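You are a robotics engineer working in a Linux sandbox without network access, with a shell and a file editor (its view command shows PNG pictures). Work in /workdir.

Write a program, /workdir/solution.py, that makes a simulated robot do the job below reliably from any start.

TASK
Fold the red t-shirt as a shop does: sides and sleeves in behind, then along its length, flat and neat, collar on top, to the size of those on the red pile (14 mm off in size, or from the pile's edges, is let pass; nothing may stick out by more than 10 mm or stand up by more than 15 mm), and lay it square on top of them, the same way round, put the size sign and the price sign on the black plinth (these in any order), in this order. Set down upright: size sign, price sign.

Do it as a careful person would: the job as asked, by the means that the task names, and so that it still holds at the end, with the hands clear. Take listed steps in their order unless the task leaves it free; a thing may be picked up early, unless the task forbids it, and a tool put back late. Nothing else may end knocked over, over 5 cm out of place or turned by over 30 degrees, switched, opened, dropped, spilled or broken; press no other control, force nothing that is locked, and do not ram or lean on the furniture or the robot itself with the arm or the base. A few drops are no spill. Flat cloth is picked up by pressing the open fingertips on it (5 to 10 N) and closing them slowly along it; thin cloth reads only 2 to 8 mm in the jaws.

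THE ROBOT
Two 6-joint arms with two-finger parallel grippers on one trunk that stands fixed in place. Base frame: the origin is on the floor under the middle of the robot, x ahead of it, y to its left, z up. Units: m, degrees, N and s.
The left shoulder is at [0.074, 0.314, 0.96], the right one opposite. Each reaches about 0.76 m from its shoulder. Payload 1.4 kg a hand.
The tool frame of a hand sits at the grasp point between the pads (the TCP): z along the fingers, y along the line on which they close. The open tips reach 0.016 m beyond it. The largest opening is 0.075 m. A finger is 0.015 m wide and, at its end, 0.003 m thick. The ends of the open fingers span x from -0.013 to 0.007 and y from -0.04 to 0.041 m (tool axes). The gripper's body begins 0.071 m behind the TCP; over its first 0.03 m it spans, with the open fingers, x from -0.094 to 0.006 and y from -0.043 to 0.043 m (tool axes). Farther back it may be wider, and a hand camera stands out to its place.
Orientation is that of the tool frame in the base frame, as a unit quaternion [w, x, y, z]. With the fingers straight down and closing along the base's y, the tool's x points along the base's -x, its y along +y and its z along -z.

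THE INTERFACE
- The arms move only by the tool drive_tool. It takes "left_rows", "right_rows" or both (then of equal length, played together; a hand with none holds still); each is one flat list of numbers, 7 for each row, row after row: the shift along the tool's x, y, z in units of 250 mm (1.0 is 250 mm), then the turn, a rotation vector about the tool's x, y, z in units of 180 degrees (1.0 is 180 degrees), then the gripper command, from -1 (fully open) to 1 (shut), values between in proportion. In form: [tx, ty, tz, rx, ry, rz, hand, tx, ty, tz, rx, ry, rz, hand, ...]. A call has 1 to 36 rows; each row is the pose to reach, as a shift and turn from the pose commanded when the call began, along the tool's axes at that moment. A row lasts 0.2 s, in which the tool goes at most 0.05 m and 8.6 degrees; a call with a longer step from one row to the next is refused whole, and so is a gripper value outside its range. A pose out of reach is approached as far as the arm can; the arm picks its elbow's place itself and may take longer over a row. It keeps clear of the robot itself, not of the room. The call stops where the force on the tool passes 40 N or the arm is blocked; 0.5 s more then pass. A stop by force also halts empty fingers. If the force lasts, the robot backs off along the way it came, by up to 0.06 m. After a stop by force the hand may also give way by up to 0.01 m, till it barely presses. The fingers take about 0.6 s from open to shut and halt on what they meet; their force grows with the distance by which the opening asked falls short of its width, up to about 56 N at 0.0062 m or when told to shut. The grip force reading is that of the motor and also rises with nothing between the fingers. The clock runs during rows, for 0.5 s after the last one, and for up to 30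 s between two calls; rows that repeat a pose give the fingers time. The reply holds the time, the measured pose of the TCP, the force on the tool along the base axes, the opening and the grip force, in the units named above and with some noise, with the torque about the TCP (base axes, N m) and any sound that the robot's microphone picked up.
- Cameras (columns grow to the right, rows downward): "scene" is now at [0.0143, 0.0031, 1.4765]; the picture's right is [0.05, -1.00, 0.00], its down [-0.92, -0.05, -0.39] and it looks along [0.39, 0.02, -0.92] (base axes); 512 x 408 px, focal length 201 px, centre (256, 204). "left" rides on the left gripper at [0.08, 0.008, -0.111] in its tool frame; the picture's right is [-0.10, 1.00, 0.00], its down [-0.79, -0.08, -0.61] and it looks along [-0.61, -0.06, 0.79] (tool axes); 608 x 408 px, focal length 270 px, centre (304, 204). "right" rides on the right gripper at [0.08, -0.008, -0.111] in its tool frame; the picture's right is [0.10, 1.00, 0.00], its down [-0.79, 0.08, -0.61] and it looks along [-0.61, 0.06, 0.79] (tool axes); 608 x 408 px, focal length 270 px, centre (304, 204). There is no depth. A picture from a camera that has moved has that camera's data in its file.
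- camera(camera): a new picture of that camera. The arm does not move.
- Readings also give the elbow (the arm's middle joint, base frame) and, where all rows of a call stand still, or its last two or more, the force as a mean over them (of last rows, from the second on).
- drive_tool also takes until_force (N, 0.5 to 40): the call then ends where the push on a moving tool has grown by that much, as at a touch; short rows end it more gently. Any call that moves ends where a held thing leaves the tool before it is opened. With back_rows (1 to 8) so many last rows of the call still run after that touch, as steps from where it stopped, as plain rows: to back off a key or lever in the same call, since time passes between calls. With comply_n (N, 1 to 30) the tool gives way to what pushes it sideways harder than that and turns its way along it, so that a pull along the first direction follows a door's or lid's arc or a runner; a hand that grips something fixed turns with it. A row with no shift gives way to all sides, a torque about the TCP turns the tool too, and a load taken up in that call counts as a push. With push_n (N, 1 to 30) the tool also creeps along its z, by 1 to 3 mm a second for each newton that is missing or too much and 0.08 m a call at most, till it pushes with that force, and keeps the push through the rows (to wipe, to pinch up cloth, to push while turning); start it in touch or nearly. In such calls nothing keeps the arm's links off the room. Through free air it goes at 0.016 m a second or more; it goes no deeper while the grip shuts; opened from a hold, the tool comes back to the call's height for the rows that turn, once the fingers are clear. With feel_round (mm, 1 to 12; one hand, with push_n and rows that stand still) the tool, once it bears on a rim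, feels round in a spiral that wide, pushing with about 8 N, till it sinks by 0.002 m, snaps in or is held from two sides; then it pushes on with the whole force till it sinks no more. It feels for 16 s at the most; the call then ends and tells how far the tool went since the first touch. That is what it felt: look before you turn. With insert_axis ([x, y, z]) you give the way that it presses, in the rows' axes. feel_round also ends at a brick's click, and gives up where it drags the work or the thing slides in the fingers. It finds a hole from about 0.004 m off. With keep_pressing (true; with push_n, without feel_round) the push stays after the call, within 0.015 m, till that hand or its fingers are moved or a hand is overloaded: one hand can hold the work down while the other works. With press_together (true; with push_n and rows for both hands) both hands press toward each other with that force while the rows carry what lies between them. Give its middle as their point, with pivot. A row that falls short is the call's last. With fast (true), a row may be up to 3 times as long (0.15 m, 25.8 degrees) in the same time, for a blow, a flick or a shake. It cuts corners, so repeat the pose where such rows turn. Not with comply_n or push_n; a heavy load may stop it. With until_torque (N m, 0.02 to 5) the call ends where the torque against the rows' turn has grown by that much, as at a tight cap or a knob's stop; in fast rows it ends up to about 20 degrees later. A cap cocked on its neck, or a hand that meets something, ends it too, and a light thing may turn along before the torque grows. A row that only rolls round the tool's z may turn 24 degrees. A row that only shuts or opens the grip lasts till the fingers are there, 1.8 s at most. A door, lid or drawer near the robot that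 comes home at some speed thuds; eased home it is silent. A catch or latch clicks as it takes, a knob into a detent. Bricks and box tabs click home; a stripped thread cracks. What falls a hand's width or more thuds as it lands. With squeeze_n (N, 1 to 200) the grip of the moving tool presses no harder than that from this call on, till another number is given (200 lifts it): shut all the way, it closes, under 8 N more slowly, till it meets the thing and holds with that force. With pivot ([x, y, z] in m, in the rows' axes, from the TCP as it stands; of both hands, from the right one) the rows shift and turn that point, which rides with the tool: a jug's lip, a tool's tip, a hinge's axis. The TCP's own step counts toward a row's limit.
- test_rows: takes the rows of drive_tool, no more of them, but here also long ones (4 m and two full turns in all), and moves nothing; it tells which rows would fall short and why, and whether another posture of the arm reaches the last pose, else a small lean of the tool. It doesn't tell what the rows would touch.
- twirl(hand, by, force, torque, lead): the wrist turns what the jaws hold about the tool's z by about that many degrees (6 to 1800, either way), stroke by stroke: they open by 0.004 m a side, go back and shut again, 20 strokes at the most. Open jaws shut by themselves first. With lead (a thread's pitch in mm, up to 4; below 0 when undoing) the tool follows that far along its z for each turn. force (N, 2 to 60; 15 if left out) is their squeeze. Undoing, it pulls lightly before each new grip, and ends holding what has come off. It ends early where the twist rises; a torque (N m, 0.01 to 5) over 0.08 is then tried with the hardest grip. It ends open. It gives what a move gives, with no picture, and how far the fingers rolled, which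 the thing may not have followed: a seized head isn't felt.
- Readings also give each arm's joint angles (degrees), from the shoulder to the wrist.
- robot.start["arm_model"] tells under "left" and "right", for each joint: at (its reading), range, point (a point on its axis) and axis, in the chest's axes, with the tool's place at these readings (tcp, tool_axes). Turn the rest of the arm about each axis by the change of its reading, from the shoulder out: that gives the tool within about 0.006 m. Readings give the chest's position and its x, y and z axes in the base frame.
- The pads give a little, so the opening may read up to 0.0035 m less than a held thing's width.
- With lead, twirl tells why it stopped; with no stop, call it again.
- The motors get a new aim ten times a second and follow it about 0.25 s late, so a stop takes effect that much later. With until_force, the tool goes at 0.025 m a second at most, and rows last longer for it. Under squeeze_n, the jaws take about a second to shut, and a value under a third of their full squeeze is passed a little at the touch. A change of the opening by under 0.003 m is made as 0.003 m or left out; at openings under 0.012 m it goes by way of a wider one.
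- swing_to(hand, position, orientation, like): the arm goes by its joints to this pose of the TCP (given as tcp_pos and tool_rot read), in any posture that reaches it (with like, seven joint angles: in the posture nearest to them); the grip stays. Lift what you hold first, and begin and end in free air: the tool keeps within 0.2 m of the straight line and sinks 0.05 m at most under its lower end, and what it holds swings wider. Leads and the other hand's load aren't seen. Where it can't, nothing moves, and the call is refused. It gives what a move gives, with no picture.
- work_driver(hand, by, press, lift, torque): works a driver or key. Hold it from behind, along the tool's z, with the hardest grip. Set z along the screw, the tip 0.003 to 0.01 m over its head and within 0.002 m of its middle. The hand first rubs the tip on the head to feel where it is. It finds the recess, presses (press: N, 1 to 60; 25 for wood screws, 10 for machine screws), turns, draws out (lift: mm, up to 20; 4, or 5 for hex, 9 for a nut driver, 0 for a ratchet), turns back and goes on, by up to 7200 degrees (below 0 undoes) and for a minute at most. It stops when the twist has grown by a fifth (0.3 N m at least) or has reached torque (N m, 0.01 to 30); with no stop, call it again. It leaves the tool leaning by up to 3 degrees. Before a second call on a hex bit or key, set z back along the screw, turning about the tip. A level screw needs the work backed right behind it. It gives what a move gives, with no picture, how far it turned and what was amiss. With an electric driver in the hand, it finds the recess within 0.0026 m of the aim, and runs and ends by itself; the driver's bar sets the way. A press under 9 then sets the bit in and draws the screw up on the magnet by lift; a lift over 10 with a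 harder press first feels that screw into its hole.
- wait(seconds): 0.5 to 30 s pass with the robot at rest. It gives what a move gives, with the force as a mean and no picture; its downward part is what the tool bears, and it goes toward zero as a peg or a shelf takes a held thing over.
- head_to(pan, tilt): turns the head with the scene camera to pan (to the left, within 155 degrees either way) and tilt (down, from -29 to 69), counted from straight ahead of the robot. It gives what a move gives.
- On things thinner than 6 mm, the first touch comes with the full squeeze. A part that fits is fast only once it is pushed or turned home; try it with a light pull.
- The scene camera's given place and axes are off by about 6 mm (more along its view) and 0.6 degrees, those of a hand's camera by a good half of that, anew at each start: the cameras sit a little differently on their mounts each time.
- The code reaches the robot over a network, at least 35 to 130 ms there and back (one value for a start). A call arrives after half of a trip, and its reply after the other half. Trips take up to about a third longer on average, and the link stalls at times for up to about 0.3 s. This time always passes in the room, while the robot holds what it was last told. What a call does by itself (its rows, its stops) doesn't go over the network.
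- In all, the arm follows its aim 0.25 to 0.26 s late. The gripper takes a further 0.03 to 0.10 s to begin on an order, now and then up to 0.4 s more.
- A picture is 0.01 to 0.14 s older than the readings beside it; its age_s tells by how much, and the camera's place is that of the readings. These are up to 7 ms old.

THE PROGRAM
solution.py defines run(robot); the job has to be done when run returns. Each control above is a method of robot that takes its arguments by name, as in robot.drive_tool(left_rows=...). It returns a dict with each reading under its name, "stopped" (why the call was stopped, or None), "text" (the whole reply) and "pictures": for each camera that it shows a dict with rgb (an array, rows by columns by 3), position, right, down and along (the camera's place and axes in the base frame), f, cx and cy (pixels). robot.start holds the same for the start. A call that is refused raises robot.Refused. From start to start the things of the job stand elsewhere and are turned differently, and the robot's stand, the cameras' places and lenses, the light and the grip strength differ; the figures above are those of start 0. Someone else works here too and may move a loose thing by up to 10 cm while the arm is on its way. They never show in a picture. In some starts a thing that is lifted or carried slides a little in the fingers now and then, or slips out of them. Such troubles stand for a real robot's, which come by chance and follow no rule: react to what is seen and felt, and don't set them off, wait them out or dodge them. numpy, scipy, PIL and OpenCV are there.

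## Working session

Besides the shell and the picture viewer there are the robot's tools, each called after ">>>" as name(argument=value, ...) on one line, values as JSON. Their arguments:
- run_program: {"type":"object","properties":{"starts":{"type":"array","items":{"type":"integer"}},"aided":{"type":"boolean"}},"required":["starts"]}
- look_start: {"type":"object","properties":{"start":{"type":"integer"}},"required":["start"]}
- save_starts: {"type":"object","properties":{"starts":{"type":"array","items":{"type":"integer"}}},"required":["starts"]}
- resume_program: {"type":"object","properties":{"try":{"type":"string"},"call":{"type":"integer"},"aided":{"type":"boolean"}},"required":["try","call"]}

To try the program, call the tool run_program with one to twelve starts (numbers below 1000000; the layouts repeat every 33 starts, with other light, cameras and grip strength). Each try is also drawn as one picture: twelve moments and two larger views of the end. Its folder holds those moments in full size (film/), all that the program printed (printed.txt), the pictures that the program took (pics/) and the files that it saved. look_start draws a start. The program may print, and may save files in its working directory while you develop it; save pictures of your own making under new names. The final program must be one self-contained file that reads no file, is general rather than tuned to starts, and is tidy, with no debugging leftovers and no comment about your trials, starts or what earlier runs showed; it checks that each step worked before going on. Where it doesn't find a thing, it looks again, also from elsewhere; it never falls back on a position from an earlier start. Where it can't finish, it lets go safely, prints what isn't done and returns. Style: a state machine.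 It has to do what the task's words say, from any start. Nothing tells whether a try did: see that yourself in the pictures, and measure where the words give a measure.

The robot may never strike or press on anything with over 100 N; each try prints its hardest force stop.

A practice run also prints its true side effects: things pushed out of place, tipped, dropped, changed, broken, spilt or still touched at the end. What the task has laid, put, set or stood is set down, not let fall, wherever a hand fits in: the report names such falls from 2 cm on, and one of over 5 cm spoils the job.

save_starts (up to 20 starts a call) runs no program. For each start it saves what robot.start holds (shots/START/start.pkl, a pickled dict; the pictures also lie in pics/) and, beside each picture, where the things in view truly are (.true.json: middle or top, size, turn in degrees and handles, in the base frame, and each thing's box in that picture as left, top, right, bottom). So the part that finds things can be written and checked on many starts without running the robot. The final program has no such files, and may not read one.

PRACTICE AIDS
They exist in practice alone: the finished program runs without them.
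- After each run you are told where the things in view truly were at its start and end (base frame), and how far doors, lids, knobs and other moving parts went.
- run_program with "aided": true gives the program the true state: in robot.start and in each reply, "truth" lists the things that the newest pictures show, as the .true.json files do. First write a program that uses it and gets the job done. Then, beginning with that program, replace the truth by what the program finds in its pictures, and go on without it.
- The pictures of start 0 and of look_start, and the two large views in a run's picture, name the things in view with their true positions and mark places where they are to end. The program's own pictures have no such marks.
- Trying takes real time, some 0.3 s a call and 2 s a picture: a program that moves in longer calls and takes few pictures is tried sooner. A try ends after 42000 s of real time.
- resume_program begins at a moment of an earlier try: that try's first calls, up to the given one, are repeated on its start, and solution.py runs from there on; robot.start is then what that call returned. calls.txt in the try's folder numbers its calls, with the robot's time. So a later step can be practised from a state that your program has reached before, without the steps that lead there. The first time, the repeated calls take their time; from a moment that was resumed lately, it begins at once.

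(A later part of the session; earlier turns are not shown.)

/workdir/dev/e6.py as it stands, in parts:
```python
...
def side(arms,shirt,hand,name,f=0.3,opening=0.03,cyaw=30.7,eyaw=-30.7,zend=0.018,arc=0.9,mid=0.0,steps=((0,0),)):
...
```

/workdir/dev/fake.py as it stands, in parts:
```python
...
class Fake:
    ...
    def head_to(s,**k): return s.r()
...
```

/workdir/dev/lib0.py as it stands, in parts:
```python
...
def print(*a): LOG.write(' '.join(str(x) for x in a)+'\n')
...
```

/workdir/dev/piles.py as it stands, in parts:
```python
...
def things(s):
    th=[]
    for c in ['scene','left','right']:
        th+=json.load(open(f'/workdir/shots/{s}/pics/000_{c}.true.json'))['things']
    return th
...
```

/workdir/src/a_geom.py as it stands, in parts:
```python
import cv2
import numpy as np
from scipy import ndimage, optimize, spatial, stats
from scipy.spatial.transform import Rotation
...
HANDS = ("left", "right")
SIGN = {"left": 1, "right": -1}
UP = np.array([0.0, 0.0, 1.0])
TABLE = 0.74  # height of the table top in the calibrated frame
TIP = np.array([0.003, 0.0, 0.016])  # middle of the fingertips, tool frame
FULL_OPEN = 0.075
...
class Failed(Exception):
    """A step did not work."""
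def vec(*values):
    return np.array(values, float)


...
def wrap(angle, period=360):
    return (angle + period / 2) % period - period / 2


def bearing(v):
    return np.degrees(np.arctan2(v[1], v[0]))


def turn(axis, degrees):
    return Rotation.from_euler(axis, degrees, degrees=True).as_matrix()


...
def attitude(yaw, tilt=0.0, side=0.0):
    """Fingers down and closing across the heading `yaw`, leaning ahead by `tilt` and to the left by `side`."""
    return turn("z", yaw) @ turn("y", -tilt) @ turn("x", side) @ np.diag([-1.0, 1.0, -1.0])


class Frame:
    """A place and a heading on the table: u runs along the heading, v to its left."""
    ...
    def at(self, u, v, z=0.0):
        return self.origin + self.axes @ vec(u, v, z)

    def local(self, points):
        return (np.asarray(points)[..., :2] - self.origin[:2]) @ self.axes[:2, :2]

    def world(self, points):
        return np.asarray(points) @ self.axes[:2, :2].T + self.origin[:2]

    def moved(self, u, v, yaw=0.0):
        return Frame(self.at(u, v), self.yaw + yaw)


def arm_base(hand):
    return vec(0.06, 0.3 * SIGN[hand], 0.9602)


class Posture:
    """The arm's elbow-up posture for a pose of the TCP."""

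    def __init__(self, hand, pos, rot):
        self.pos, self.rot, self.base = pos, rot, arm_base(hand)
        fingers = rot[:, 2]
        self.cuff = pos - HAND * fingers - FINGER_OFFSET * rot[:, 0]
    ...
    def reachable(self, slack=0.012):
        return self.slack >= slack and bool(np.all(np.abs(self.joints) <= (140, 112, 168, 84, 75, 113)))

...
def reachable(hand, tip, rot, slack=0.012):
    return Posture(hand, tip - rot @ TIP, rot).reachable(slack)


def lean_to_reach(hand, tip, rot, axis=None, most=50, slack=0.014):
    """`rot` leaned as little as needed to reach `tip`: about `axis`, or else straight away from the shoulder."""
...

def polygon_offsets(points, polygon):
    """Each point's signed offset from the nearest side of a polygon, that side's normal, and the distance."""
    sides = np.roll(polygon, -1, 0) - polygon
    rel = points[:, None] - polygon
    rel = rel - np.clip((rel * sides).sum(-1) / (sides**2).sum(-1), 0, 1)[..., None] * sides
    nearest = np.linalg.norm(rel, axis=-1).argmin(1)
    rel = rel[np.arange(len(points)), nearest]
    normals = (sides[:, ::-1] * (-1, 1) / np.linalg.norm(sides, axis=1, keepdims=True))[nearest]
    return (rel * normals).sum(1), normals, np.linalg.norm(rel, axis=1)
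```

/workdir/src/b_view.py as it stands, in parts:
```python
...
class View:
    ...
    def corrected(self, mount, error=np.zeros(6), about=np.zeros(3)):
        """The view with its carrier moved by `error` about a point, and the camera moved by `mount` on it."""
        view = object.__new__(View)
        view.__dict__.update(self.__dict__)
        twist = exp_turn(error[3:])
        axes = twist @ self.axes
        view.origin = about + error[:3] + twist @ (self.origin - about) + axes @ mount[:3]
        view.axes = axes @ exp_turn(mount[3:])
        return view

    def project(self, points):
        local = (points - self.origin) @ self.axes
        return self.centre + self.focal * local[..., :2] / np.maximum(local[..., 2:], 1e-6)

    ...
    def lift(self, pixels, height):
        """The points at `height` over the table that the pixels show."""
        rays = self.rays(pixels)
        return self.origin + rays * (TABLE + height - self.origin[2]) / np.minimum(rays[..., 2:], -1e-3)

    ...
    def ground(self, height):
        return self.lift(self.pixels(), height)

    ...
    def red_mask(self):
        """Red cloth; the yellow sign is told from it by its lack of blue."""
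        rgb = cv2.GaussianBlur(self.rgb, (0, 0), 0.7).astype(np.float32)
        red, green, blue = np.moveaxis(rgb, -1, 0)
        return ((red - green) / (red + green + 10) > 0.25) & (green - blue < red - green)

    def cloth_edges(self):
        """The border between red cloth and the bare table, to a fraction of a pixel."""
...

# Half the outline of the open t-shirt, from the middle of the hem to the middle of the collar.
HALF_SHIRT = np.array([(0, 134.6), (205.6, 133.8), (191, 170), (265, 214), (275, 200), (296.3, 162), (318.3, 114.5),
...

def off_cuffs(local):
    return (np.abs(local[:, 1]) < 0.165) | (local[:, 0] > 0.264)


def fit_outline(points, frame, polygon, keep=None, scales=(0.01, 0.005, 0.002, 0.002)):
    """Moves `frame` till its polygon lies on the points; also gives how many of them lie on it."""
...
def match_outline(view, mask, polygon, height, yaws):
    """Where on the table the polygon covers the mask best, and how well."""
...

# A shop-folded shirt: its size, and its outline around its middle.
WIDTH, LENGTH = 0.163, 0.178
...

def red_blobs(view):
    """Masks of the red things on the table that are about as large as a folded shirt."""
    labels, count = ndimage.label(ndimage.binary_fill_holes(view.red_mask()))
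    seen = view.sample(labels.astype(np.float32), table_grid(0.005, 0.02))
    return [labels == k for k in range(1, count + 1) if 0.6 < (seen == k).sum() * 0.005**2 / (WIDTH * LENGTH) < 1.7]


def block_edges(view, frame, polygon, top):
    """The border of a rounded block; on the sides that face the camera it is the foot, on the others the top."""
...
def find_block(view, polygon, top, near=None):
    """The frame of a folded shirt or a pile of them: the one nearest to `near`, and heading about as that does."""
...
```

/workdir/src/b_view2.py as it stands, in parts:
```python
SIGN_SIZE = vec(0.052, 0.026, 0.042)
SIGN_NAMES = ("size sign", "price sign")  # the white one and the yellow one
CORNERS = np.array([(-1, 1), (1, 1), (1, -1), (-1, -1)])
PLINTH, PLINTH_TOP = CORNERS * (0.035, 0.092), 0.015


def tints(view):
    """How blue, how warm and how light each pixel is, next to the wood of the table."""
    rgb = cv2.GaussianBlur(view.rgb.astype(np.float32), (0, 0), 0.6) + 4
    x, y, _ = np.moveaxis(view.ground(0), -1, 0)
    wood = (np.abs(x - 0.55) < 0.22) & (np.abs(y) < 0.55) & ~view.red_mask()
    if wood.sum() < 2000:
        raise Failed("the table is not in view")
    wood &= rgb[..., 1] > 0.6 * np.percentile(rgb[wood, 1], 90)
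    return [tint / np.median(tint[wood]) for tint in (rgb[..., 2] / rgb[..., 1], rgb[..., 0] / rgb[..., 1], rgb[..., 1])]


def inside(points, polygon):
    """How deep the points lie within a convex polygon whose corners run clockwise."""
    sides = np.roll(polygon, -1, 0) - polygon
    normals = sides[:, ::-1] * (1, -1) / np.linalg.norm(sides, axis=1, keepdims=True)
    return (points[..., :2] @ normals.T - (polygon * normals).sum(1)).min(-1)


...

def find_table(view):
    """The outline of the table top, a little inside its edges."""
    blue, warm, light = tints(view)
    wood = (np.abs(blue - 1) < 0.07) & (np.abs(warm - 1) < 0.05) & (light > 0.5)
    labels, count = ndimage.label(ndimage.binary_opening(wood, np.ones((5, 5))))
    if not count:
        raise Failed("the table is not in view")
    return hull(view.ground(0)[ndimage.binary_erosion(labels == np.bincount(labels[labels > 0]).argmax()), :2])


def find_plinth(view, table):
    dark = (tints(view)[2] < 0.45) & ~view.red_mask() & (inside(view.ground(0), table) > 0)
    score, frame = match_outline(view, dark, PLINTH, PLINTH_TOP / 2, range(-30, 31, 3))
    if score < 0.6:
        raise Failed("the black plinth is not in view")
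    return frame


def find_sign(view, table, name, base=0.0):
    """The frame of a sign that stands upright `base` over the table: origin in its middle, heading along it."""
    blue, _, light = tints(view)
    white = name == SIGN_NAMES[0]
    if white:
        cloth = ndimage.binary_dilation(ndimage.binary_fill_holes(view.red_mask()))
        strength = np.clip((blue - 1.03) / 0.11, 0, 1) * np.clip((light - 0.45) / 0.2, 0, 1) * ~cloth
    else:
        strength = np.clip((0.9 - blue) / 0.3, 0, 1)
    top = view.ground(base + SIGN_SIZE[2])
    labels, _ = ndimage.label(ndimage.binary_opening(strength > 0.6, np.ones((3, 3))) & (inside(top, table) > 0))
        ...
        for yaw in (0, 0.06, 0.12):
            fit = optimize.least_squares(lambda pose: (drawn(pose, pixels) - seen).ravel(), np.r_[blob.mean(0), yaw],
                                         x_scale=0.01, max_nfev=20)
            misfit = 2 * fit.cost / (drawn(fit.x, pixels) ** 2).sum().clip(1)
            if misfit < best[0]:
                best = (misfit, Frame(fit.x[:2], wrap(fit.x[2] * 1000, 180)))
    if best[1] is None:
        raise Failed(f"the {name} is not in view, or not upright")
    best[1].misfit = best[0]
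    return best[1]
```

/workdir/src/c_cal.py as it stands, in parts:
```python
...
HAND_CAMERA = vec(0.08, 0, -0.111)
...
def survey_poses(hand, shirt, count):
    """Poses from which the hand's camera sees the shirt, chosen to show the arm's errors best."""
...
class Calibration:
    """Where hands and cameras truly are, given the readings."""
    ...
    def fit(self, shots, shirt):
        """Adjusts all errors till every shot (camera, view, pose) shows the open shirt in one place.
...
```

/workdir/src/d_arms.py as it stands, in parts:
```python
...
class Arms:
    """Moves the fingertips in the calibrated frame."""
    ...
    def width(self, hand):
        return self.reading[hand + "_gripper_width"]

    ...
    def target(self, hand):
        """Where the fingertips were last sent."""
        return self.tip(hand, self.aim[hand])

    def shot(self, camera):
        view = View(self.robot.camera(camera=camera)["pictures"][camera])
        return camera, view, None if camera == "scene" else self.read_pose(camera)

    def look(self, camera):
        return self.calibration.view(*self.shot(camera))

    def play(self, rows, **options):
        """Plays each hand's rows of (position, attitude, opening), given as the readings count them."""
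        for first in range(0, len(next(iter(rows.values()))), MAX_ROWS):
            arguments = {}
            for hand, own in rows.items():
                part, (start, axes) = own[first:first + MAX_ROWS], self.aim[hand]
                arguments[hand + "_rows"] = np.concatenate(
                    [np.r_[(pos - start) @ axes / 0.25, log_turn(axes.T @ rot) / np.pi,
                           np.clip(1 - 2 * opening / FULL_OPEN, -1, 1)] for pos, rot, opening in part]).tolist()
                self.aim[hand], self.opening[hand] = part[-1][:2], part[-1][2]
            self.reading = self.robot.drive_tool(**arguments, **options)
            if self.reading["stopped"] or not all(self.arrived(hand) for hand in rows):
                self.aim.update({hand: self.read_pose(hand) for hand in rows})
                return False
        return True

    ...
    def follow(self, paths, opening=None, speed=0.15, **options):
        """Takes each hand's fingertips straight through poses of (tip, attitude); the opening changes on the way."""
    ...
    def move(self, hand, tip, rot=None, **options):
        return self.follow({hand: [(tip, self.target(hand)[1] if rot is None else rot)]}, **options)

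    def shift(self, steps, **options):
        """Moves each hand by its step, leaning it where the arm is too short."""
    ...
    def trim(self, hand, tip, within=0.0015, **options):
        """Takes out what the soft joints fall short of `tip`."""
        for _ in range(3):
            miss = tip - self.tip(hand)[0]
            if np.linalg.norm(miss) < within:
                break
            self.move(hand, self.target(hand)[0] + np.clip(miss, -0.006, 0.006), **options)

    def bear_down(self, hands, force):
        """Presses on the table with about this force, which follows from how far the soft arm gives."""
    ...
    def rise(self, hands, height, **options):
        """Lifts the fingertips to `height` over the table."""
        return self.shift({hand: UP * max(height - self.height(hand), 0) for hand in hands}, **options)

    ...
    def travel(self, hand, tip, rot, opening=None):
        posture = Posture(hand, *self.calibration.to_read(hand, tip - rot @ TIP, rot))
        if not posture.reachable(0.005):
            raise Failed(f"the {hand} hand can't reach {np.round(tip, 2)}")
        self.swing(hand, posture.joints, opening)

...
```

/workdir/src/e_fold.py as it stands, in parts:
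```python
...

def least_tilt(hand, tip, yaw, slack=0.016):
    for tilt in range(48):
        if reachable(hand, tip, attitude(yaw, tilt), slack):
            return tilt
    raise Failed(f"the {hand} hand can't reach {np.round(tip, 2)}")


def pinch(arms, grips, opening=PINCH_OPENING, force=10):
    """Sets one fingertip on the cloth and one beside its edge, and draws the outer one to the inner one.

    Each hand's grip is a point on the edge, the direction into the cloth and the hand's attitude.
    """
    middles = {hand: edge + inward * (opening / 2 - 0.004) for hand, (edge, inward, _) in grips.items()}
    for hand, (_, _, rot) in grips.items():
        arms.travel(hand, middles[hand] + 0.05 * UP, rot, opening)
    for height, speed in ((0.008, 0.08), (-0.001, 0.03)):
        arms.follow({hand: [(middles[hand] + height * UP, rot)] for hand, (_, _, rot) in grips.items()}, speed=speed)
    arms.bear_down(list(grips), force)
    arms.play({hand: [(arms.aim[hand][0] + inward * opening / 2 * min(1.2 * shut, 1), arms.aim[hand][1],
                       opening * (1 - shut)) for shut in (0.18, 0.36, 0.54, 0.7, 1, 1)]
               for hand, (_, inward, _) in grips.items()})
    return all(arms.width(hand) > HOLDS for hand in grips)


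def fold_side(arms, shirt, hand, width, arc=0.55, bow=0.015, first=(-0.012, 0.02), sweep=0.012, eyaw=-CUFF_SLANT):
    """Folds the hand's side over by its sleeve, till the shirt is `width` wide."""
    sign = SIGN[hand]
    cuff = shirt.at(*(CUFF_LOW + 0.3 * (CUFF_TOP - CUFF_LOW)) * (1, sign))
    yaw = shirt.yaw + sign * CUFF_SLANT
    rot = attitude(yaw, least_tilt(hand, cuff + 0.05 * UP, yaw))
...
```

```bash
cd /workdir && mkdir -p old && cp -r src old/src_045 && cp dev/dbg.py old/dbg_045.py && python3 - <<'EOF'
import re
p='src/a_geom.py'; s=open(p).read()
s=s.replace('''import cv2
import numpy as np
from scipy import ndimage, optimize, spatial, stats''','''"""Folds the red t-shirt, lays it on the red pile and stands the two signs on the black plinth."""

import copy
import itertools

import cv2
import numpy as np
from scipy import ndimage, optimize, spatial''')
s=s.replace('''        return Frame(self.at(u, v), self.yaw + yaw)
''','''        return Frame(self.at(u, v), self.yaw + yaw)

    def towards(self, other, share):
        return Frame(self.origin + (other.origin - self.origin) * share, self.yaw + (other.yaw - self.yaw) * share)

    def distance(self, other):
        return np.linalg.norm(other.origin - self.origin)

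    def way_to(self, other):
        """The frames from this one to the other, in small steps."""
        count = int(max(self.distance(other) / 0.02, abs(other.yaw - self.yaw) / 6)) + 2
        return [self.towards(other, share) for share in np.linspace(0, 1, count)]
''')
s=s.replace('''def polygon_offsets(''','''def least_tilt(hand, tip, yaw, slack=0.016):
    for tilt in range(48):
        if reachable(hand, tip, attitude(yaw, tilt), slack):
            return tilt
    raise Failed(f"the {hand} hand can't reach {np.round(tip, 2)}")


def mirrored(half, other_half=None):
    """A closed outline from its left half, which is given in millimetres."""
    return np.vstack([half, np.multiply(half if other_half is None else other_half, (1, -1))[::-1]]) / 1000


def hull(points):
    return points[spatial.ConvexHull(points).vertices[::-1]]


def inside(points, polygon):
    """How deep the points lie within a convex polygon whose corners run clockwise."""
    sides = np.roll(polygon, -1, 0) - polygon
    normals = sides[:, ::-1] * (1, -1) / np.linalg.norm(sides, axis=1, keepdims=True)
    return (points[..., :2] @ normals.T - (polygon * normals).sum(1)).min(-1)


def gap(one, other):
    """The room between two convex polygons, below zero where they overlap."""
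    return -inside(np.zeros(2), hull((one[:, None] - other).reshape(-1, 2)))


def polygon_offsets(''')
open(p,'w').write(s)

p='src/b_view.py'; s=open(p).read()
s=s.replace('''        view = object.__new__(View)
        view.__dict__.update(self.__dict__)
''','''        view = copy.copy(self)
''')
s=s.replace('''    def project(self, points):''','''    def without(self, frame, polygon, top):
        """The view with a thing on the table blacked out."""
        view = copy.copy(self)
        view.rgb = self.rgb.copy()
        for height in np.linspace(0, top, 5):
            outline = np.round(self.project(np.array([frame.at(*p, height) for p in polygon]))).astype(np.int32)
            cv2.fillPoly(view.rgb, [outline], 0)
            cv2.polylines(view.rgb, [outline], True, 0, 3)
        return view

    def project(self, points):''')
a=s.index('# Half the outline of the open t-shirt'); b=s.index('def off_cuffs')
s=s[:a]+'''# Outlines of the t-shirt. They begin at the hem, whose middle is the origin; u runs to the collar.
COLLAR = [(344.4, 54.5), (354.5, 45.7), (345.8, 29.5), (342, 16), (341, 1)]
OPEN_SIDE = [(0, 134.6), (205.6, 133.8), (191, 170), (265, 214), (275, 200), (296.3, 162), (318.3, 114.5)] + COLLAR
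FOLDED_SIDE = [(0, 72), (100, 77), (180, 79), (270, 75), (315, 68)] + COLLAR
SHIRT, HALF_FOLDED, STRIP = mirrored(OPEN_SIDE), mirrored(FOLDED_SIDE, OPEN_SIDE), mirrored(FOLDED_SIDE)
HEM_CORNER, _, CUFF_LOW, CUFF_TOP, _, _, SHOULDER = SHIRT[:7]
CLOTH, FOLD_EDGE = 0.002, 0.005  # how high the outermost line of a flat edge and of a fold lies


'''+s[b:]
a=s.index('# A shop-folded shirt'); b=s.index('def red_blobs')
s=s[:a]+'''# Outlines, around their middles, of the pile and of the t-shirt when it is folded into a package.
WIDTH, LENGTH = 0.163, 0.178
PILE = mirrored([(-85, 55), (-76, 68), (-30, 76), (40, 77), (62, 74), (73, 57), (83, 41), (75, 22)])
PACKAGE = mirrored([(-89, 77), (-40, 81), (30, 79), (72, 73), (88, 48)])
PILE_TOP, PACKAGE_TOP = 0.04, 0.024


'''+s[b:]
open(p,'w').write(s)

p='src/b_view2.py'; s=open(p).read()
a=s.index('def inside('); b=s.index('def find_table')
s=s[:a]+s[b:]
s=s.replace('''def tints(view):''','''MID_TABLE = CORNERS * (0.22, 0.5) + (0.55, 0)


def tints(view, table):''').replace('''(0.035, 0.092), 0.015


MID''','''(0.035, 0.092), 0.015
MID''')
s=s.replace('''    x, y, _ = np.moveaxis(view.ground(0), -1, 0)
    wood = (np.abs(x - 0.55) < 0.22) & (np.abs(y) < 0.55) & ~view.red_mask()
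''','''    wood = (inside(view.ground(0), table) > 0) & ~view.red_mask()
''')
s=s.replace('blue, warm, light = tints(view)','blue, warm, light = tints(view, MID_TABLE)').replace('(tints(view)[2]','(tints(view, table)[2]').replace('blue, _, light = tints(view)','blue, _, light = tints(view, table)')
s=s.replace("    best[1].misfit = best[0]\n","")
open(p,'w').write(s)

p='src/d_arms.py'; s=open(p).read()
s=s.replace('''    def play(self, rows''','''    def turn_head(self, pan, tilt):
        self.reading = self.robot.head_to(pan=pan, tilt=tilt)

    def play(self, rows''')
open(p,'w').write(s)
EOF
rm src/e_fold.py
cat > src/e_cloth.py <<'EOF'

# ---------------------------------------------------------------- handling cloth

PINCH_OPENING, PINCH_FORCE = 0.03, 10
HOLDS_CLOTH = 0.001  # the jaws read more than this with cloth between them


def holding(arms, hands):
    return all(arms.width(hand) > HOLDS_CLOTH for hand in hands)


def pinch(arms, grips, opening=PINCH_OPENING):
    """Sets one fingertip on the cloth and one beside its edge, and draws the outer one to the inner one.

    Each hand's grip is a point on the edge, the direction into the cloth and the hand's attitude.
    """
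    middles = {hand: edge + inward * (opening / 2 - 0.004) for hand, (edge, inward, _) in grips.items()}
    for hand, (_, _, rot) in grips.items():
        arms.travel(hand, middles[hand] + 0.05 * UP, rot, opening)
    for height, speed in ((0.008, 0.08), (-0.001, 0.03)):
        arms.follow({hand: [(middles[hand] + height * UP, rot)] for hand, (_, _, rot) in grips.items()}, speed=speed)
    arms.bear_down(list(grips), PINCH_FORCE)
    arms.play({hand: [(arms.aim[hand][0] + inward * opening / 2 * min(1.2 * shut, 1), arms.aim[hand][1],
                       opening * (1 - shut)) for shut in (0.18, 0.36, 0.54, 0.7, 1, 1)]
               for hand, (_, inward, _) in grips.items()})
    if not holding(arms, grips):
        raise Failed("the fingers did not catch the cloth")


def carry(arms, paths, speed):
    if not arms.follow(paths, speed=speed) or not holding(arms, paths):
        raise Failed("the cloth did not come along")


def smooth_out(arms, hands, direction, height, stroke):
    """Lets go and brushes on over the cloth, which lays the pinched edge flat."""
    arms.shift({hand: UP * (height - arms.height(hand)) for hand in hands}, opening=PINCH_OPENING)
    for _ in range(2):
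        arms.shift({hand: UP * np.clip(height - arms.height(hand), -0.004, 0.004) + direction * stroke / 2
                    for hand in hands}, speed=0.06)
    arms.rise(hands, height + 0.07)


def press_and_drag(arms, holds, frames, opening=0.04, depth=0.003, above=0.025):
    """Presses the open fingertips on the cloth and slides it over the table through the frames.

    Each hand's hold is a place and a heading in those frames.
    """
    paths = {hand: [] for hand in holds}
    for frame, (hand, (u, v, heading)) in itertools.product(frames, holds.items()):
        tip = frame.at(u, v, -depth)
        rot = lean_to_reach(hand, tip + 0.01 * UP, attitude(frame.yaw + heading), slack=0.018)
        paths[hand].append((tip + UP * abs(rot[2, 1]) * opening / 2, rot))

    def over_start(hand, height):
        tip, rot = paths[hand][0]
        return tip + height * UP, lean_to_reach(hand, tip + height * UP, rot, slack=0.016)

    for hand in sorted(holds, key=lambda hand: paths[hand][0][0][0]):
        if np.linalg.norm(arms.tip(hand)[0] - paths[hand][0][0]) > 0.15:
            arms.travel(hand, *over_start(hand, above + 0.045), opening)
    for height, speed in ((above + 0.045, 0.1), (above, 0.08), (0, 0.04)):
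        arms.follow({hand: [over_start(hand, height)] for hand in holds}, speed=speed)
    if not arms.follow({hand: path[1:] for hand, path in paths.items()}, speed=0.07):
        raise Failed("the hands were stopped while sliding the t-shirt")
    arms.rise(list(holds), above + 0.045)


# ---------------------------------------------------------------- the folds

CUFF_SLANT = bearing(CUFF_TOP - CUFF_LOW)
CORNER_FOLD = {"left": 0.075, "right": 0.073}  # how far from the shirt's middle the side folds are laid
SLEEVE_FOLD = {"left": 0.075, "right": 0.071}
CUFF_SHARE, SLEEVE_SHIFT = 0.7, (0.006, 0.018)
LENGTH_FOLD, COLLAR_LEAD = 0.176, -0.006  # where the cross fold is laid, and how far short the shoulders are set down
STRIP_LENGTH = STRIP[:, 0].max()
HEM_REACH = 0.6  # the farthest x to which the hands can bring the shoulders
SLIDE_OPENING, SLIDE_LIFT, SLIDE_GRIP, SLIDE_OVER = 0.042, 0.068, -0.008, 0.016


def flap_path(arms, hand, shirt, goal, top, headings, count):
    """The arc on which the hand turns a pinched flap over to the goal, given as for the shirt's left side."""
    sign = SIGN[hand]
    start = shirt.local(arms.tip(hand)[0]) * (1, sign)
    tilt, path = np.degrees(np.arccos(-arms.target(hand)[1][2, 2])), []
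    for share in np.linspace(0, 1, count + 1)[1:]:
        over = (1 - np.cos(np.pi * share)) / 2
        u, v = start + (goal - start) * (share, over)
        tip = shirt.at(u, sign * v, top * np.sin(np.pi * share) + 0.017 * share)
        yaw = shirt.yaw + sign * np.interp(over, (0, 1), headings)
        tilt = max(tilt, least_tilt(hand, tip, yaw, 0.016 + 0.004 * share))
        path.append((tip, attitude(yaw, tilt)))
    return path


def fold_corner(arms, hand, shirt):
    """Turns the corner of the hem over, which begins the side fold."""
    sign, fold, rot = SIGN[hand], CORNER_FOLD[hand], attitude(shirt.yaw)
    inward = -sign * rot[:, 1]
    pinch(arms, {hand: (shirt.at(0.022, sign * HEM_CORNER[1]), inward, rot)})
    u, v = shirt.local(arms.tip(hand)[0]) * (1, sign)
    carry(arms, {hand: flap_path(arms, hand, shirt, vec(u, 2 * fold - v), 0.6 * (v - fold), (0, 0), 8)}, 0.08)
    smooth_out(arms, (hand,), inward, 0.011, 0.03)


def find_sleeve(view, shirt, sign):
    """The frame in which the open shirt's outline fits one sleeve, which may have swung about its shoulder."""
    points = view.lift(view.cloth_edges(), CLOTH)
    u, v = (shirt.local(points) * (1, sign)).T
    points, shoulder = points[(u > 0.12) & (np.abs(v - 0.19) < 0.07)], SHOULDER * (1, sign)
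    fits = [fit_outline(points, shirt.moved(*shoulder, sign * swing).moved(*-shoulder), SHIRT,
                        lambda local: (sign * local[:, 1] > 0.148) & (local[:, 0] > 0.18), (0.01, 0.005, 0.002))
            for swing in (0, 10, 20)]
    sleeve, count = max(fits, key=lambda fit: fit[1])
    if count < 25:
        raise Failed("the sleeve does not lie open")
    return sleeve


def fold_sleeve(arms, hand, shirt, sleeve):
    """Turns the sleeve and the rest of its side over."""
    sign, fold = SIGN[hand], SLEEVE_FOLD[hand]
    cuff = sleeve.at(*(CUFF_LOW + CUFF_SHARE * (CUFF_TOP - CUFF_LOW)) * (1, sign))
    far = np.linalg.norm((cuff - arm_base(hand))[:2])
    yaw = sleeve.yaw + sign * (CUFF_SLANT - np.interp(far, (0.5, 0.56), (0, 20)))
    rot = attitude(yaw, least_tilt(hand, cuff + 0.05 * UP, yaw))
    pinch(arms, {hand: (cuff, -sign * rot[:, 1], rot)})
    u, v = sleeve.local(arms.tip(hand)[0]) * (1, sign)
    headings = (sign * (yaw - shirt.yaw), -CUFF_SLANT)
    path = flap_path(arms, hand, shirt, vec(u, 2 * fold - v) + SLEEVE_SHIFT, 0.55 * (v - fold), headings, 12)
    carry(arms, {hand: path}, 0.1)
    smooth_out(arms, (hand,), -sign * path[-1][1][:, 1], 0.013 if hand == "left" else 0.016, 0.05)


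def side_profile(view, shirt, sign):
    """How far a folded side lies from the shirt's middle, at places from the hem to the shoulder."""
    u, v = (shirt.local(view.lift(view.cloth_edges(), FOLD_EDGE)) * (1, sign)).T
    bands = [v[(np.abs(u - along) < 0.012) & (v > 0.03) & (v < 0.24)] for along in np.arange(0.03, 0.3, 0.05)]
    if min(map(len, bands)) < 2:
        raise Failed("a side of the t-shirt is hidden")
    return np.array([np.median(band) for band in bands])


def turn_strip(arms, strip, goal):
    """Turns the strip round to the left, in two quarter turns."""
    start, end = strip.moved(STRIP_LENGTH / 2, 0), goal.moved(STRIP_LENGTH / 2, 0)
    middle, beyond = start.towards(end, 0.5), end.moved(0, 0, 6)
    press_and_drag(arms, {"left": (0.115, 0.02, -15), "right": (-0.115, -0.02, -60)}, start.way_to(middle))
    press_and_drag(arms, {"left": (0.115, -0.025, -122), "right": (-0.107, 0.025, -165)},
                   middle.way_to(beyond) + [end])


def shoulder_corner(view, strip, sign):
    points = strip.local(view.lift(view.cloth_edges(), FOLD_EDGE)) * (1, sign)
    points = points[(np.abs(points - (0.32, 0.081)) < (0.06, 0.029)).all(1)]
    if len(points) < 5:
        raise Failed("a shoulder of the t-shirt is hidden")
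    outward = points.sum(1)
    return strip.at(*points[outward > outward.max() - 0.003].mean(0) * (1, sign))


def fold_across(arms, view, strip):
    """Takes the strip, whose collar points at the robot, by the shoulders and lays them on the hem.

    Gives the frame of the package that this makes.
    """
    tilt, headings, grips = 32, (58, 130), {}
    for hand in HANDS:
        yaw = strip.yaw + SIGN[hand] * headings[0]
        rot = attitude(yaw, tilt)
        inward = SIGN[hand] * rot[:, 1]
        corner = shoulder_corner(view, strip, -SIGN[hand])
        grips[hand] = (corner + 0.002 * inward - 0.006 * turn("z", yaw)[:, 0], inward, rot)
    pinch(arms, grips, 0.034)
    held = {hand: strip.local(arms.tip(hand)[0]) - (0, SIGN[hand] * 0.004) for hand in HANDS}
    pull = strip.origin[0] - HEM_REACH
    if pull > 0.005:
        carry(arms, {hand: [(strip.at(u + pull * share, v, z), grips[hand][2]) for share, z in ((0.2, 0.012), (1, 0.025))]
                     for hand, (u, v) in held.items()}, 0.08)
        strip = strip.moved(pull, 0)
    paths = {hand: [] for hand in HANDS}
    for over, (hand, (u, v)) in itertools.product((1 - np.cos(np.linspace(0, np.pi, 17)[1:])) / 2, held.items()):
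        height = np.interp(over, (0, 0.03, 0.12, 0.85, 1), (0.02, 0.045, 0.075, 0.075, 0.03))
        tip = strip.at(u + (2 * (LENGTH_FOLD - u) + COLLAR_LEAD) * over, v, height)
        rot = attitude(strip.yaw + SIGN[hand] * np.interp(over, (0, 1), headings), tilt)
        paths[hand].append((tip, lean_to_reach(hand, tip, rot, slack=0.016)))
    carry(arms, paths, 0.12)
    smooth_out(arms, HANDS, -strip.axes[:, 0], 0.027, 0.035)
    return strip.moved(LENGTH / 2, 0, -180)


def shift_package(arms, package, goal):
    """Slides the package over the table with the right hand, leaning it ahead only so that both fingers bear."""
    frames = package.way_to(goal)
    for tilt, heading in itertools.product(range(0, 46, 3), sorted(range(-90, 91, 10), key=abs)):
        if all(reachable("right", frame.at(SLIDE_GRIP, 0, 0.01), attitude(frame.yaw + heading, tilt), 0.02)
               for frame in frames):
            break
    else:
        raise Failed("the right hand can't reach the folded t-shirt")
    path = [(frame.at(SLIDE_GRIP, 0, -0.001), attitude(frame.yaw + heading, tilt)) for frame in frames]
    tip, rot = path[0]
    arms.travel("right", tip + 0.08 * UP, lean_to_reach("right", tip + 0.08 * UP, rot, slack=0.016), FULL_OPEN)
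    for height, speed in ((0.035, 0.08), (0, 0.04)):
        arms.move("right", tip + height * UP, rot, speed=speed)
    if not arms.follow({"right": path[1:]}, speed=0.07):
        raise Failed("the hand was stopped while sliding the t-shirt")
    arms.rise(["right"], 0.08)


def slide_onto(arms, view, package, pile):
    """Takes the package, which lies to the left of the pile, by its right side and draws it up onto the pile."""
    hand = "right"
    u, v = package.local(block_edges(view, package, PACKAGE, PACKAGE_TOP)).T
    near_grip = np.abs(u - SLIDE_GRIP) < 0.025
    if min((near_grip & (v < 0)).sum(), (near_grip & (v > 0)).sum()) < 3:
        raise Failed("a side of the folded t-shirt is hidden")
    edge = package.at(SLIDE_GRIP, np.median(v[near_grip & (v < 0)]))
    tilt = least_tilt(hand, edge + 0.05 * UP, package.yaw, 0.02)
    rot = attitude(package.yaw, tilt)
    pinch(arms, {hand: (edge, rot[:, 1], rot)}, SLIDE_OPENING)
    u, v = package.local(arms.tip(hand)[0])

    def pose(frame, across, height):
        tip = frame.at(u, across, height)
        return tip, lean_to_reach(hand, tip, attitude(frame.yaw, tilt), slack=0.018)

    beside = pile.moved(0, WIDTH + 0.01)
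    carry(arms, {hand: [pose(package.towards(beside, share), v, 0.012 + (SLIDE_LIFT - 0.012) * share)
                        for share in np.linspace(0, 1, 7)[1:]]}, 0.06)
    carry(arms, {hand: [pose(pile, 0.04, SLIDE_LIFT), pose(pile, v + 0.02, PILE_TOP + 0.022),
                        pose(pile, v - SLIDE_OVER, PILE_TOP + 0.018)]}, 0.06)
    arms.shift({hand: -0.013 * pile.axes[:, 1]}, opening=PINCH_OPENING, speed=0.02)
    smooth_out(arms, (hand,), -pile.axes[:, 1], PILE_TOP + 0.024, 0.04)
EOF
cat > src/f_signs.py <<'EOF'

# ---------------------------------------------------------------- handling the signs

SIGN_FOOT = CORNERS * SIGN_SIZE[:2] / 2
SIGN_GRIP, SIGN_CARRY, SIGN_HOVER = 0.013, 0.009, 0.08  # heights: of the fingertips at it, of it when carried, over it
SIGN_SQUEEZE, FULL_SQUEEZE = 30, 200
CAMERA_BOX = HAND_CAMERA + np.array(list(itertools.product((-0.025, 0, 0.025), repeat=3)))


class Block:
    """A thing that stands on the table, or `base` over it."""

    def __init__(self, frame, polygon, top, base=0.0):
        self.frame, self.top, self.base = frame, top, base
        self.outline = hull(frame.world(polygon))


def sign_block(frame, base=0.0):
    return Block(frame, SIGN_FOOT, base + SIGN_SIZE[2], base)


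class SignGrip:
    """A grip from above, with the hand turned by `heading` against the sign and leaning ahead by `tilt`."""

    def __init__(self, hand, heading, tilt):
        self.hand, self.heading, self.tilt = hand, heading, tilt
        self.span = SIGN_SIZE[0] if heading % 180 else SIGN_SIZE[1]
        self.opening = min(self.span + 0.03, FULL_OPEN)

    def pose(self, frame, height):
        rot = attitude(frame.yaw + self.heading, self.tilt)
        return frame.at(0, 0, height + SIGN_GRIP + 0.008) + 0.008 * rot[:, 2], rot

    def possible(self, frame, height, blocks):
        """Whether the hand can be at a sign there, with its fingers and its camera clear of the blocks."""
        tip, rot = self.pose(frame, height)
        if not reachable(self.hand, tip, rot, 0.016):
            return False
        fingers = list(itertools.product((-0.013, 0.007), (-self.opening / 2 - 0.01, self.opening / 2 + 0.01),
                                         (0.016, -0.01, -0.04)))
        points = tip + (np.vstack([fingers, CAMERA_BOX]) - TIP) @ rot.T
        return not any(((inside(points, block.outline) > -0.006) & (points[:, 2] < TABLE + block.top + 0.006)).any()
                       for block in blocks)

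    def hover(self, frame, base):
        tip, rot = self.pose(frame, base + SIGN_HOVER - SIGN_GRIP)
        return tip, lean_to_reach(self.hand, tip, rot, most=30)


def sign_route(grip, sign, goal, table, blocks):
    """Frames and heights for a low way round the blocks; low, so that a sign that slips does not fall far."""
    hand, start = grip.hand, sign.frame

    def unwound(frame):
        radial = bearing(frame.origin - arm_base(hand))
        return Frame(frame.origin, radial + wrap(frame.yaw + grip.heading - radial) - grip.heading)

    start, end = unwound(start), unwound(goal.frame)
    middle = start.towards(end, 0.5)
    detours = sorted(itertools.product(np.arange(-0.15, 0.16, 0.05), repeat=2), key=np.linalg.norm)
    for step in detours:
        via = Frame(middle.origin[:2] + step, middle.yaw)
        route = []
        for frame in start.way_to(via) + via.way_to(end)[1:]:
            foot = hull(frame.world(SIGN_FOOT))
            near = [block.top for block in blocks if gap(foot, block.outline) < 0.035]
            height = SIGN_CARRY + max([0] + [top for top in near if top <= PLINTH_TOP])
            if (inside(foot, table).min() < 0.01 or not grip.possible(frame, height, blocks)
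                    or any(block.top > PLINTH_TOP and gap(foot, block.outline) < 0.008 for block in blocks)):
                break
            route.append((frame, height))
        else:
            return route
    return None


def plan_sign(hand, sign, goals, table, blocks):
    """The easiest grip with which the hand can bring the sign to one of the goals, that goal, and the route."""
    grips = [SignGrip(hand, heading, tilt) for heading in (0, 90, 180, 270) for tilt in range(0, 46, 5)]
    for grip in sorted(grips, key=lambda grip: grip.tilt + (22 if grip.heading % 180 else 0)):
        if grip.possible(sign.frame, sign.base, blocks):
            for goal in [goal for goal in goals if grip.possible(goal.frame, goal.base, blocks)][:4]:
                route = sign_route(grip, sign, goal, table, blocks)
                if route:
                    return grip, goal, route
    raise Failed(f"the {hand} hand has no way to move the sign")


def move_sign(arms, sign, grip, goal, route):
    """From over the sign: takes it, carries it along the route and sets it down."""
    hand = grip.hand
    tip, rot = grip.pose(sign.frame, sign.base)
    arms.move(hand, tip + 0.04 * UP, rot, opening=grip.opening, speed=0.08)
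    arms.trim(hand, tip + 0.04 * UP, 0.003)
    if not arms.shift({hand: -0.04 * UP}, speed=0.06):
        raise Failed("the hand was stopped on its way down to the sign")
    arms.grip([hand], 0, 6, squeeze_n=SIGN_SQUEEZE)
    if abs(arms.width(hand) - grip.span) > 0.006:
        raise Failed("the fingers did not catch the sign")
    held = arms.tip(hand)[0] - tip
    path = [grip.pose(frame, height + held[2]) for frame, height in route]
    arms.move(hand, *path[0], speed=0.05)
    arms.trim(hand, path[0][0], 0.003)
    droop = arms.target(hand)[0][2] - arms.tip(hand)[0][2]
    if (not arms.follow({hand: [(tip + droop * UP, rot) for tip, rot in path[1:]]}, speed=0.12)
            or abs(arms.width(hand) - grip.span) > 0.006):
        raise Failed("the sign did not come along")
    arms.trim(hand, path[-1][0], 0.003)
    for _ in range(3):
        left = arms.tip(hand)[0][2] - grip.pose(goal.frame, goal.base + held[2])[0][2]
        if left < 0.0015:
            break
        arms.shift({hand: -min(left + 0.001, 0.012 if _ == 0 else 0.004) * UP}, speed=0.03)
    arms.follow({hand: [arms.target(hand)] * 4}, opening=grip.opening, squeeze_n=FULL_SQUEEZE)
    arms.rise([hand], goal.base + SIGN_HOVER, speed=0.08)
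EOF
cat > src/g_job.py <<'EOF'

# ---------------------------------------------------------------- the job

HEAD_POSES = ((-5, 58), (-25, 52), (20, 64))
ATTEMPTS = 4


class Job:
    """A state machine. Each state looks, acts, checks the outcome and gives the next state."""

    def __init__(self, robot):
        self.robot = robot
        self.arms = Arms(robot)
        self.table = self.edge = self.plinth = self.pile = self.shirt = self.spot = None
        self.sides = list(HANDS)
        self.to_do = ["folding the t-shirt", "laying it on the pile", "putting the signs on the plinth"]

    def run(self):
        state, failures = self.survey, []
        while state:
            try:
                state = state()
            except (Failed, self.robot.Refused) as trouble:
                print(f"{state.__name__}: {trouble}")
                failures.append(state)
                if not self.let_go() or failures.count(state) >= ATTEMPTS:
                    break
        print("Not done: " + ", ".join(self.to_do) if self.to_do else "The job is done.")

    # ------------------------------------------------------------ looking

    def find(self, finder):
        """What the finder makes of a view from the head; it looks again from elsewhere if need be."""
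        for attempt, pose in enumerate(HEAD_POSES):
            if attempt:
                self.arms.turn_head(*pose)
            try:
                return finder(self.arms.look("scene"))
            except Failed as trouble:
                last = trouble
            finally:
                if attempt:
                    self.arms.turn_head(*HEAD_POSES[0])
        raise last

    def find_shirt(self, outline, keep=off_cuffs):
        """Finds the shirt anew by the outline that it should have by now. Gives the view, with the pile left out."""
        def finder(view):
            view = view.without(self.pile, PILE * 1.05, PILE_TOP)
            score, frame = match_outline(view, view.red_mask(), outline, CLOTH, self.shirt.yaw + np.arange(-30, 31, 3))
            if score < 0.6:
                raise Failed("the t-shirt does not have the shape that it should")
            return view, fit_outline(view.lift(view.cloth_edges(), 0.003), frame, outline, keep)[0]

        view, self.shirt = self.find(finder)
        return view

    def find_package(self):
        def finder(view):
            view = view.without(self.pile, PILE * 1.05, PILE_TOP)
            return view, find_block(view, PACKAGE, PACKAGE_TOP, self.shirt)

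        view, self.shirt = self.find(finder)
        return view

    def find_pile(self, outline, top):
        self.pile = self.find(lambda view: find_block(view.without(self.shirt, outline, top), PILE, PILE_TOP, self.pile))

    def locate_sign(self, view, name):
        frame = find_sign(view, self.table, name)
        if inside(self.plinth.local(frame.origin), PLINTH) > -0.02:
            raised = find_sign(view, self.table, name, PLINTH_TOP)
            if inside(self.plinth.local(raised.origin), PLINTH) > 0:
                return sign_block(raised, PLINTH_TOP)
        return sign_block(frame)

    def find_signs(self):
        return {name: self.find(lambda view: self.locate_sign(view, name)) for name in SIGN_NAMES}

    # ------------------------------------------------------------ helpers

    def park(self, hands=HANDS):
        for hand in hands:
            self.arms.park(hand)

    def let_go(self):
        """Lowers what is held, opens the hands and takes them away."""
        arms = self.arms
        try:
            for hand in HANDS[::-1]:
                if arms.opening[hand] < HOLDS_CLOTH < arms.width(hand):
                    arms.shift({hand: UP * min(SIGN_GRIP - arms.height(hand), 0)}, until_force=8)
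                arms.grip([hand], max(arms.opening[hand], min(arms.width(hand) + 0.03, FULL_OPEN)), 3,
                          squeeze_n=FULL_SQUEEZE)
                arms.rise([hand], 0.12)
            self.park(sorted(HANDS, key=lambda hand: -arms.tip(hand)[0][0]))
        except (Failed, self.robot.Refused) as trouble:
            print(f"The hands could not be taken away: {trouble}")
            return False
        return True

    def bring_sign(self, hand, name, signs, goals):
        """Takes a sign to one of the goals, with a close look from over it before the grip."""
        blocks = [Block(self.plinth, PLINTH, PLINTH_TOP), Block(self.pile, CORNERS * (LENGTH, WIDTH) / 2, 0.08)]
        blocks += [signs[other] for other in SIGN_NAMES if other != name]
        sign = signs[name]
        for _ in range(4):
            grip, goal, route = plan_sign(hand, sign, goals, self.table, blocks)
            self.arms.travel(hand, *grip.hover(sign.frame, sign.base), grip.opening)
            before, sign = sign.frame, self.locate_sign(self.arms.look(hand), name)
            turned = wrap(sign.frame.yaw - before.yaw, 180)
            sign = sign_block(Frame(sign.frame.origin, before.yaw + turned), sign.base)
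            route = grip.possible(sign.frame, sign.base, blocks) and sign_route(grip, sign, goal, self.table, blocks)
            if route and sign.frame.distance(before) < 0.015 and abs(turned) < 20:
                move_sign(self.arms, sign, grip, goal, route)
                return self.park([hand])
        raise Failed(f"the {name} is not where the hand can take it")

    def free_places(self, xs, ys, yaws, signs, name):
        """Places on the table that are well clear of the other sign."""
        frames = [Frame((x, y), yaw) for x, y, yaw in itertools.product(xs, ys, yaws)]
        return [sign_block(frame) for frame in frames if inside(frame.origin, self.table) > 0.055
                and all(frame.distance(sign.frame) > 0.11 for other, sign in signs.items() if other != name)]

    # ------------------------------------------------------------ states

    def survey(self):
        """Calibrates hands and cameras on the open shirt, and finds the things."""
        arms = self.arms
        arms.calibration = Calibration()
        self.park()
        arms.turn_head(*HEAD_POSES[0])
        shirt = self.find(find_open_shirt)
        shots = [arms.shot("scene")]
        for hand in HANDS:
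            for posture in survey_poses(hand, shirt, 8):
                arms.swing(hand, posture.joints, FULL_OPEN)
                shots.append(arms.shot(hand))
            arms.park(hand)
        if self.find(find_open_shirt).distance(shirt) > 0.004:
            raise Failed("the t-shirt has been moved")
        self.shirt, shares = arms.calibration.fit(shots, shirt)
        if np.median(shares) < 0.7:
            raise Failed("the views of the t-shirt don't agree")
        self.table = self.find(find_table)
        xs = np.arange(0.1, 0.6, 0.002)
        self.edge = xs[np.argmax(inside(np.column_stack([xs, 0 * xs]), self.table) > 0)]
        self.plinth = self.find(lambda view: find_plinth(view, self.table))
        self.find_pile(SHIRT, CLOTH)
        self.spot = Frame((max(self.edge + 0.012, 0.265), max(self.pile.world(PILE)[:, 1].max() + 0.205, 0)), 0)
        return self.clear_room

    def clear_room(self):
        """Stands the signs aside where they are in the way of the folding."""
        room = hull(np.vstack([self.shirt.world(SHIRT), self.spot.world(CORNERS * (0.2, 0.225) + (0.17, 0))]))
        signs = self.find_signs()
        in_the_way = [name for name in SIGN_NAMES if gap(signs[name].outline, room) < 0.025]
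        if not in_the_way:
            return self.centre_shirt
        name = max(in_the_way, key=lambda name: signs[name].frame.origin[1])
        goals = self.free_places(np.arange(0.3, 0.6, 0.03), np.arange(0.3, 0.6, 0.03), (0, 90, 180, 270), signs, name)
        goals = sorted((goal for goal in goals if gap(goal.outline, room) > 0.06),
                       key=lambda goal: goal.frame.distance(signs[name].frame) + 0.5 * abs(goal.frame.origin[0] - 0.42))
        self.bring_sign("left", name, signs, goals)
        return self.clear_room

    def centre_shirt(self):
        """Draws the open shirt to where both arms reach all of it."""
        self.find_shirt(SHIRT)
        ahead, aside = self.spot.local(self.shirt.at(0.2, 0)) - (0.2, 0)
        if ahead > 0.025 or abs(aside) > 0.025 or abs(self.shirt.yaw) > 6:
            holds = {hand: (0.04, 0.1 * SIGN[hand], 0) for hand in HANDS}
            press_and_drag(self.arms, holds, self.shirt.way_to(self.spot))
            self.park()
            self.shirt = self.spot
            self.find_shirt(SHIRT)
        return self.fold_hem_corner

    def find_unfolded_part(self):
        """Finds the shirt by the parts that the fold of the present side leaves where they are."""
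        sign = SIGN[self.sides[0]]
        return self.find_shirt(SHIRT if len(self.sides) == 2 else HALF_FOLDED,
                               lambda local: off_cuffs(local) & ((local[:, 0] < 0.004) | (sign * local[:, 1] < 0.045)))

    def fold_hem_corner(self):
        hand = self.sides[0]
        self.find_shirt(SHIRT if len(self.sides) == 2 else HALF_FOLDED)
        fold_corner(self.arms, hand, self.shirt)
        self.park([hand])
        return self.fold_side

    def fold_side(self):
        hand = self.sides[0]
        view = self.find_unfolded_part()
        fold_sleeve(self.arms, hand, self.shirt, find_sleeve(view, self.shirt, SIGN[hand]))
        self.park([hand])
        self.sides.pop(0)
        return self.fold_hem_corner if self.sides else self.turn_round

    def turn_round(self):
        """Turns the collar to the robot, so that it points away after the last fold, as on the pile."""
        self.find_shirt(STRIP)
        goal = self.spot.moved(STRIP_LENGTH - 0.01 * (self.spot.origin[0] > self.edge + 0.03), 0, 180)
        turn_strip(self.arms, self.shirt, goal)
        self.park(HANDS[::-1])
        self.shirt = goal
        return self.fold_length

    def fold_length(self):
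        view = self.find_shirt(STRIP)
        self.shirt = fold_across(self.arms, view, self.shirt)
        self.park()
        self.to_do.pop(0)
        return self.line_up

    def line_up(self):
        """Slides the package to the left of the pile, the same way round."""
        self.find_package()
        self.find_pile(PACKAGE * 1.05, PACKAGE_TOP)
        plinth = self.plinth.world(PLINTH)
        for room in np.arange(0.05, 0.2, 0.01):
            goal = self.pile.moved(0, WIDTH + room)
            if gap(goal.world(PACKAGE), plinth) > 0.01:
                break
        for _ in range(3):
            u, v = goal.local(self.shirt.origin)
            if abs(u) < 0.008 and -0.02 < v < 0.04 and abs(self.shirt.yaw - goal.yaw) < 5:
                break
            shift_package(self.arms, self.shirt, goal)
            self.park(["right"])
            self.shirt = goal
            self.find_package()
        return self.stack

    def stack(self):
        view = self.find_package()
        slide_onto(self.arms, view, self.shirt, self.pile)
        self.park(["right"])
        self.to_do.pop(0)
        return self.place_signs

    def place_signs(self):
        """The left hand brings each sign to the middle of the table, the right one from there to the plinth."""
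        self.plinth = self.find(lambda view: find_plinth(view, self.table))
        signs = self.find_signs()
        waiting = [name for name in SIGN_NAMES if inside(self.plinth.local(signs[name].outline), PLINTH).min() < 0.003]
        if not waiting:
            self.to_do.pop(0)
            return None
        name = min(waiting, key=lambda name: signs[name].frame.origin[1])
        if signs[name].frame.origin[1] > 0.06:
            xs = min(self.plinth.origin[0], 0.39) + vec(0, 0.04, 0.08)
            self.bring_sign("left", name, signs, self.free_places(xs, (0, 0.04), (0, 180, 90, 270), signs, name))
        else:
            frames = [self.plinth.moved(0, v, yaw) for v in (-0.043, 0.043) for yaw in (-90, 90)]
            goals = [sign_block(frame, PLINTH_TOP) for frame in frames
                     if all(frame.distance(signs[other].frame) > 0.065 for other in SIGN_NAMES if other != name)]
            self.bring_sign("right", name, signs, goals)
        return self.place_signs


def run(robot):
    Job(robot).run()
EOF
```

```text
(no output)
```

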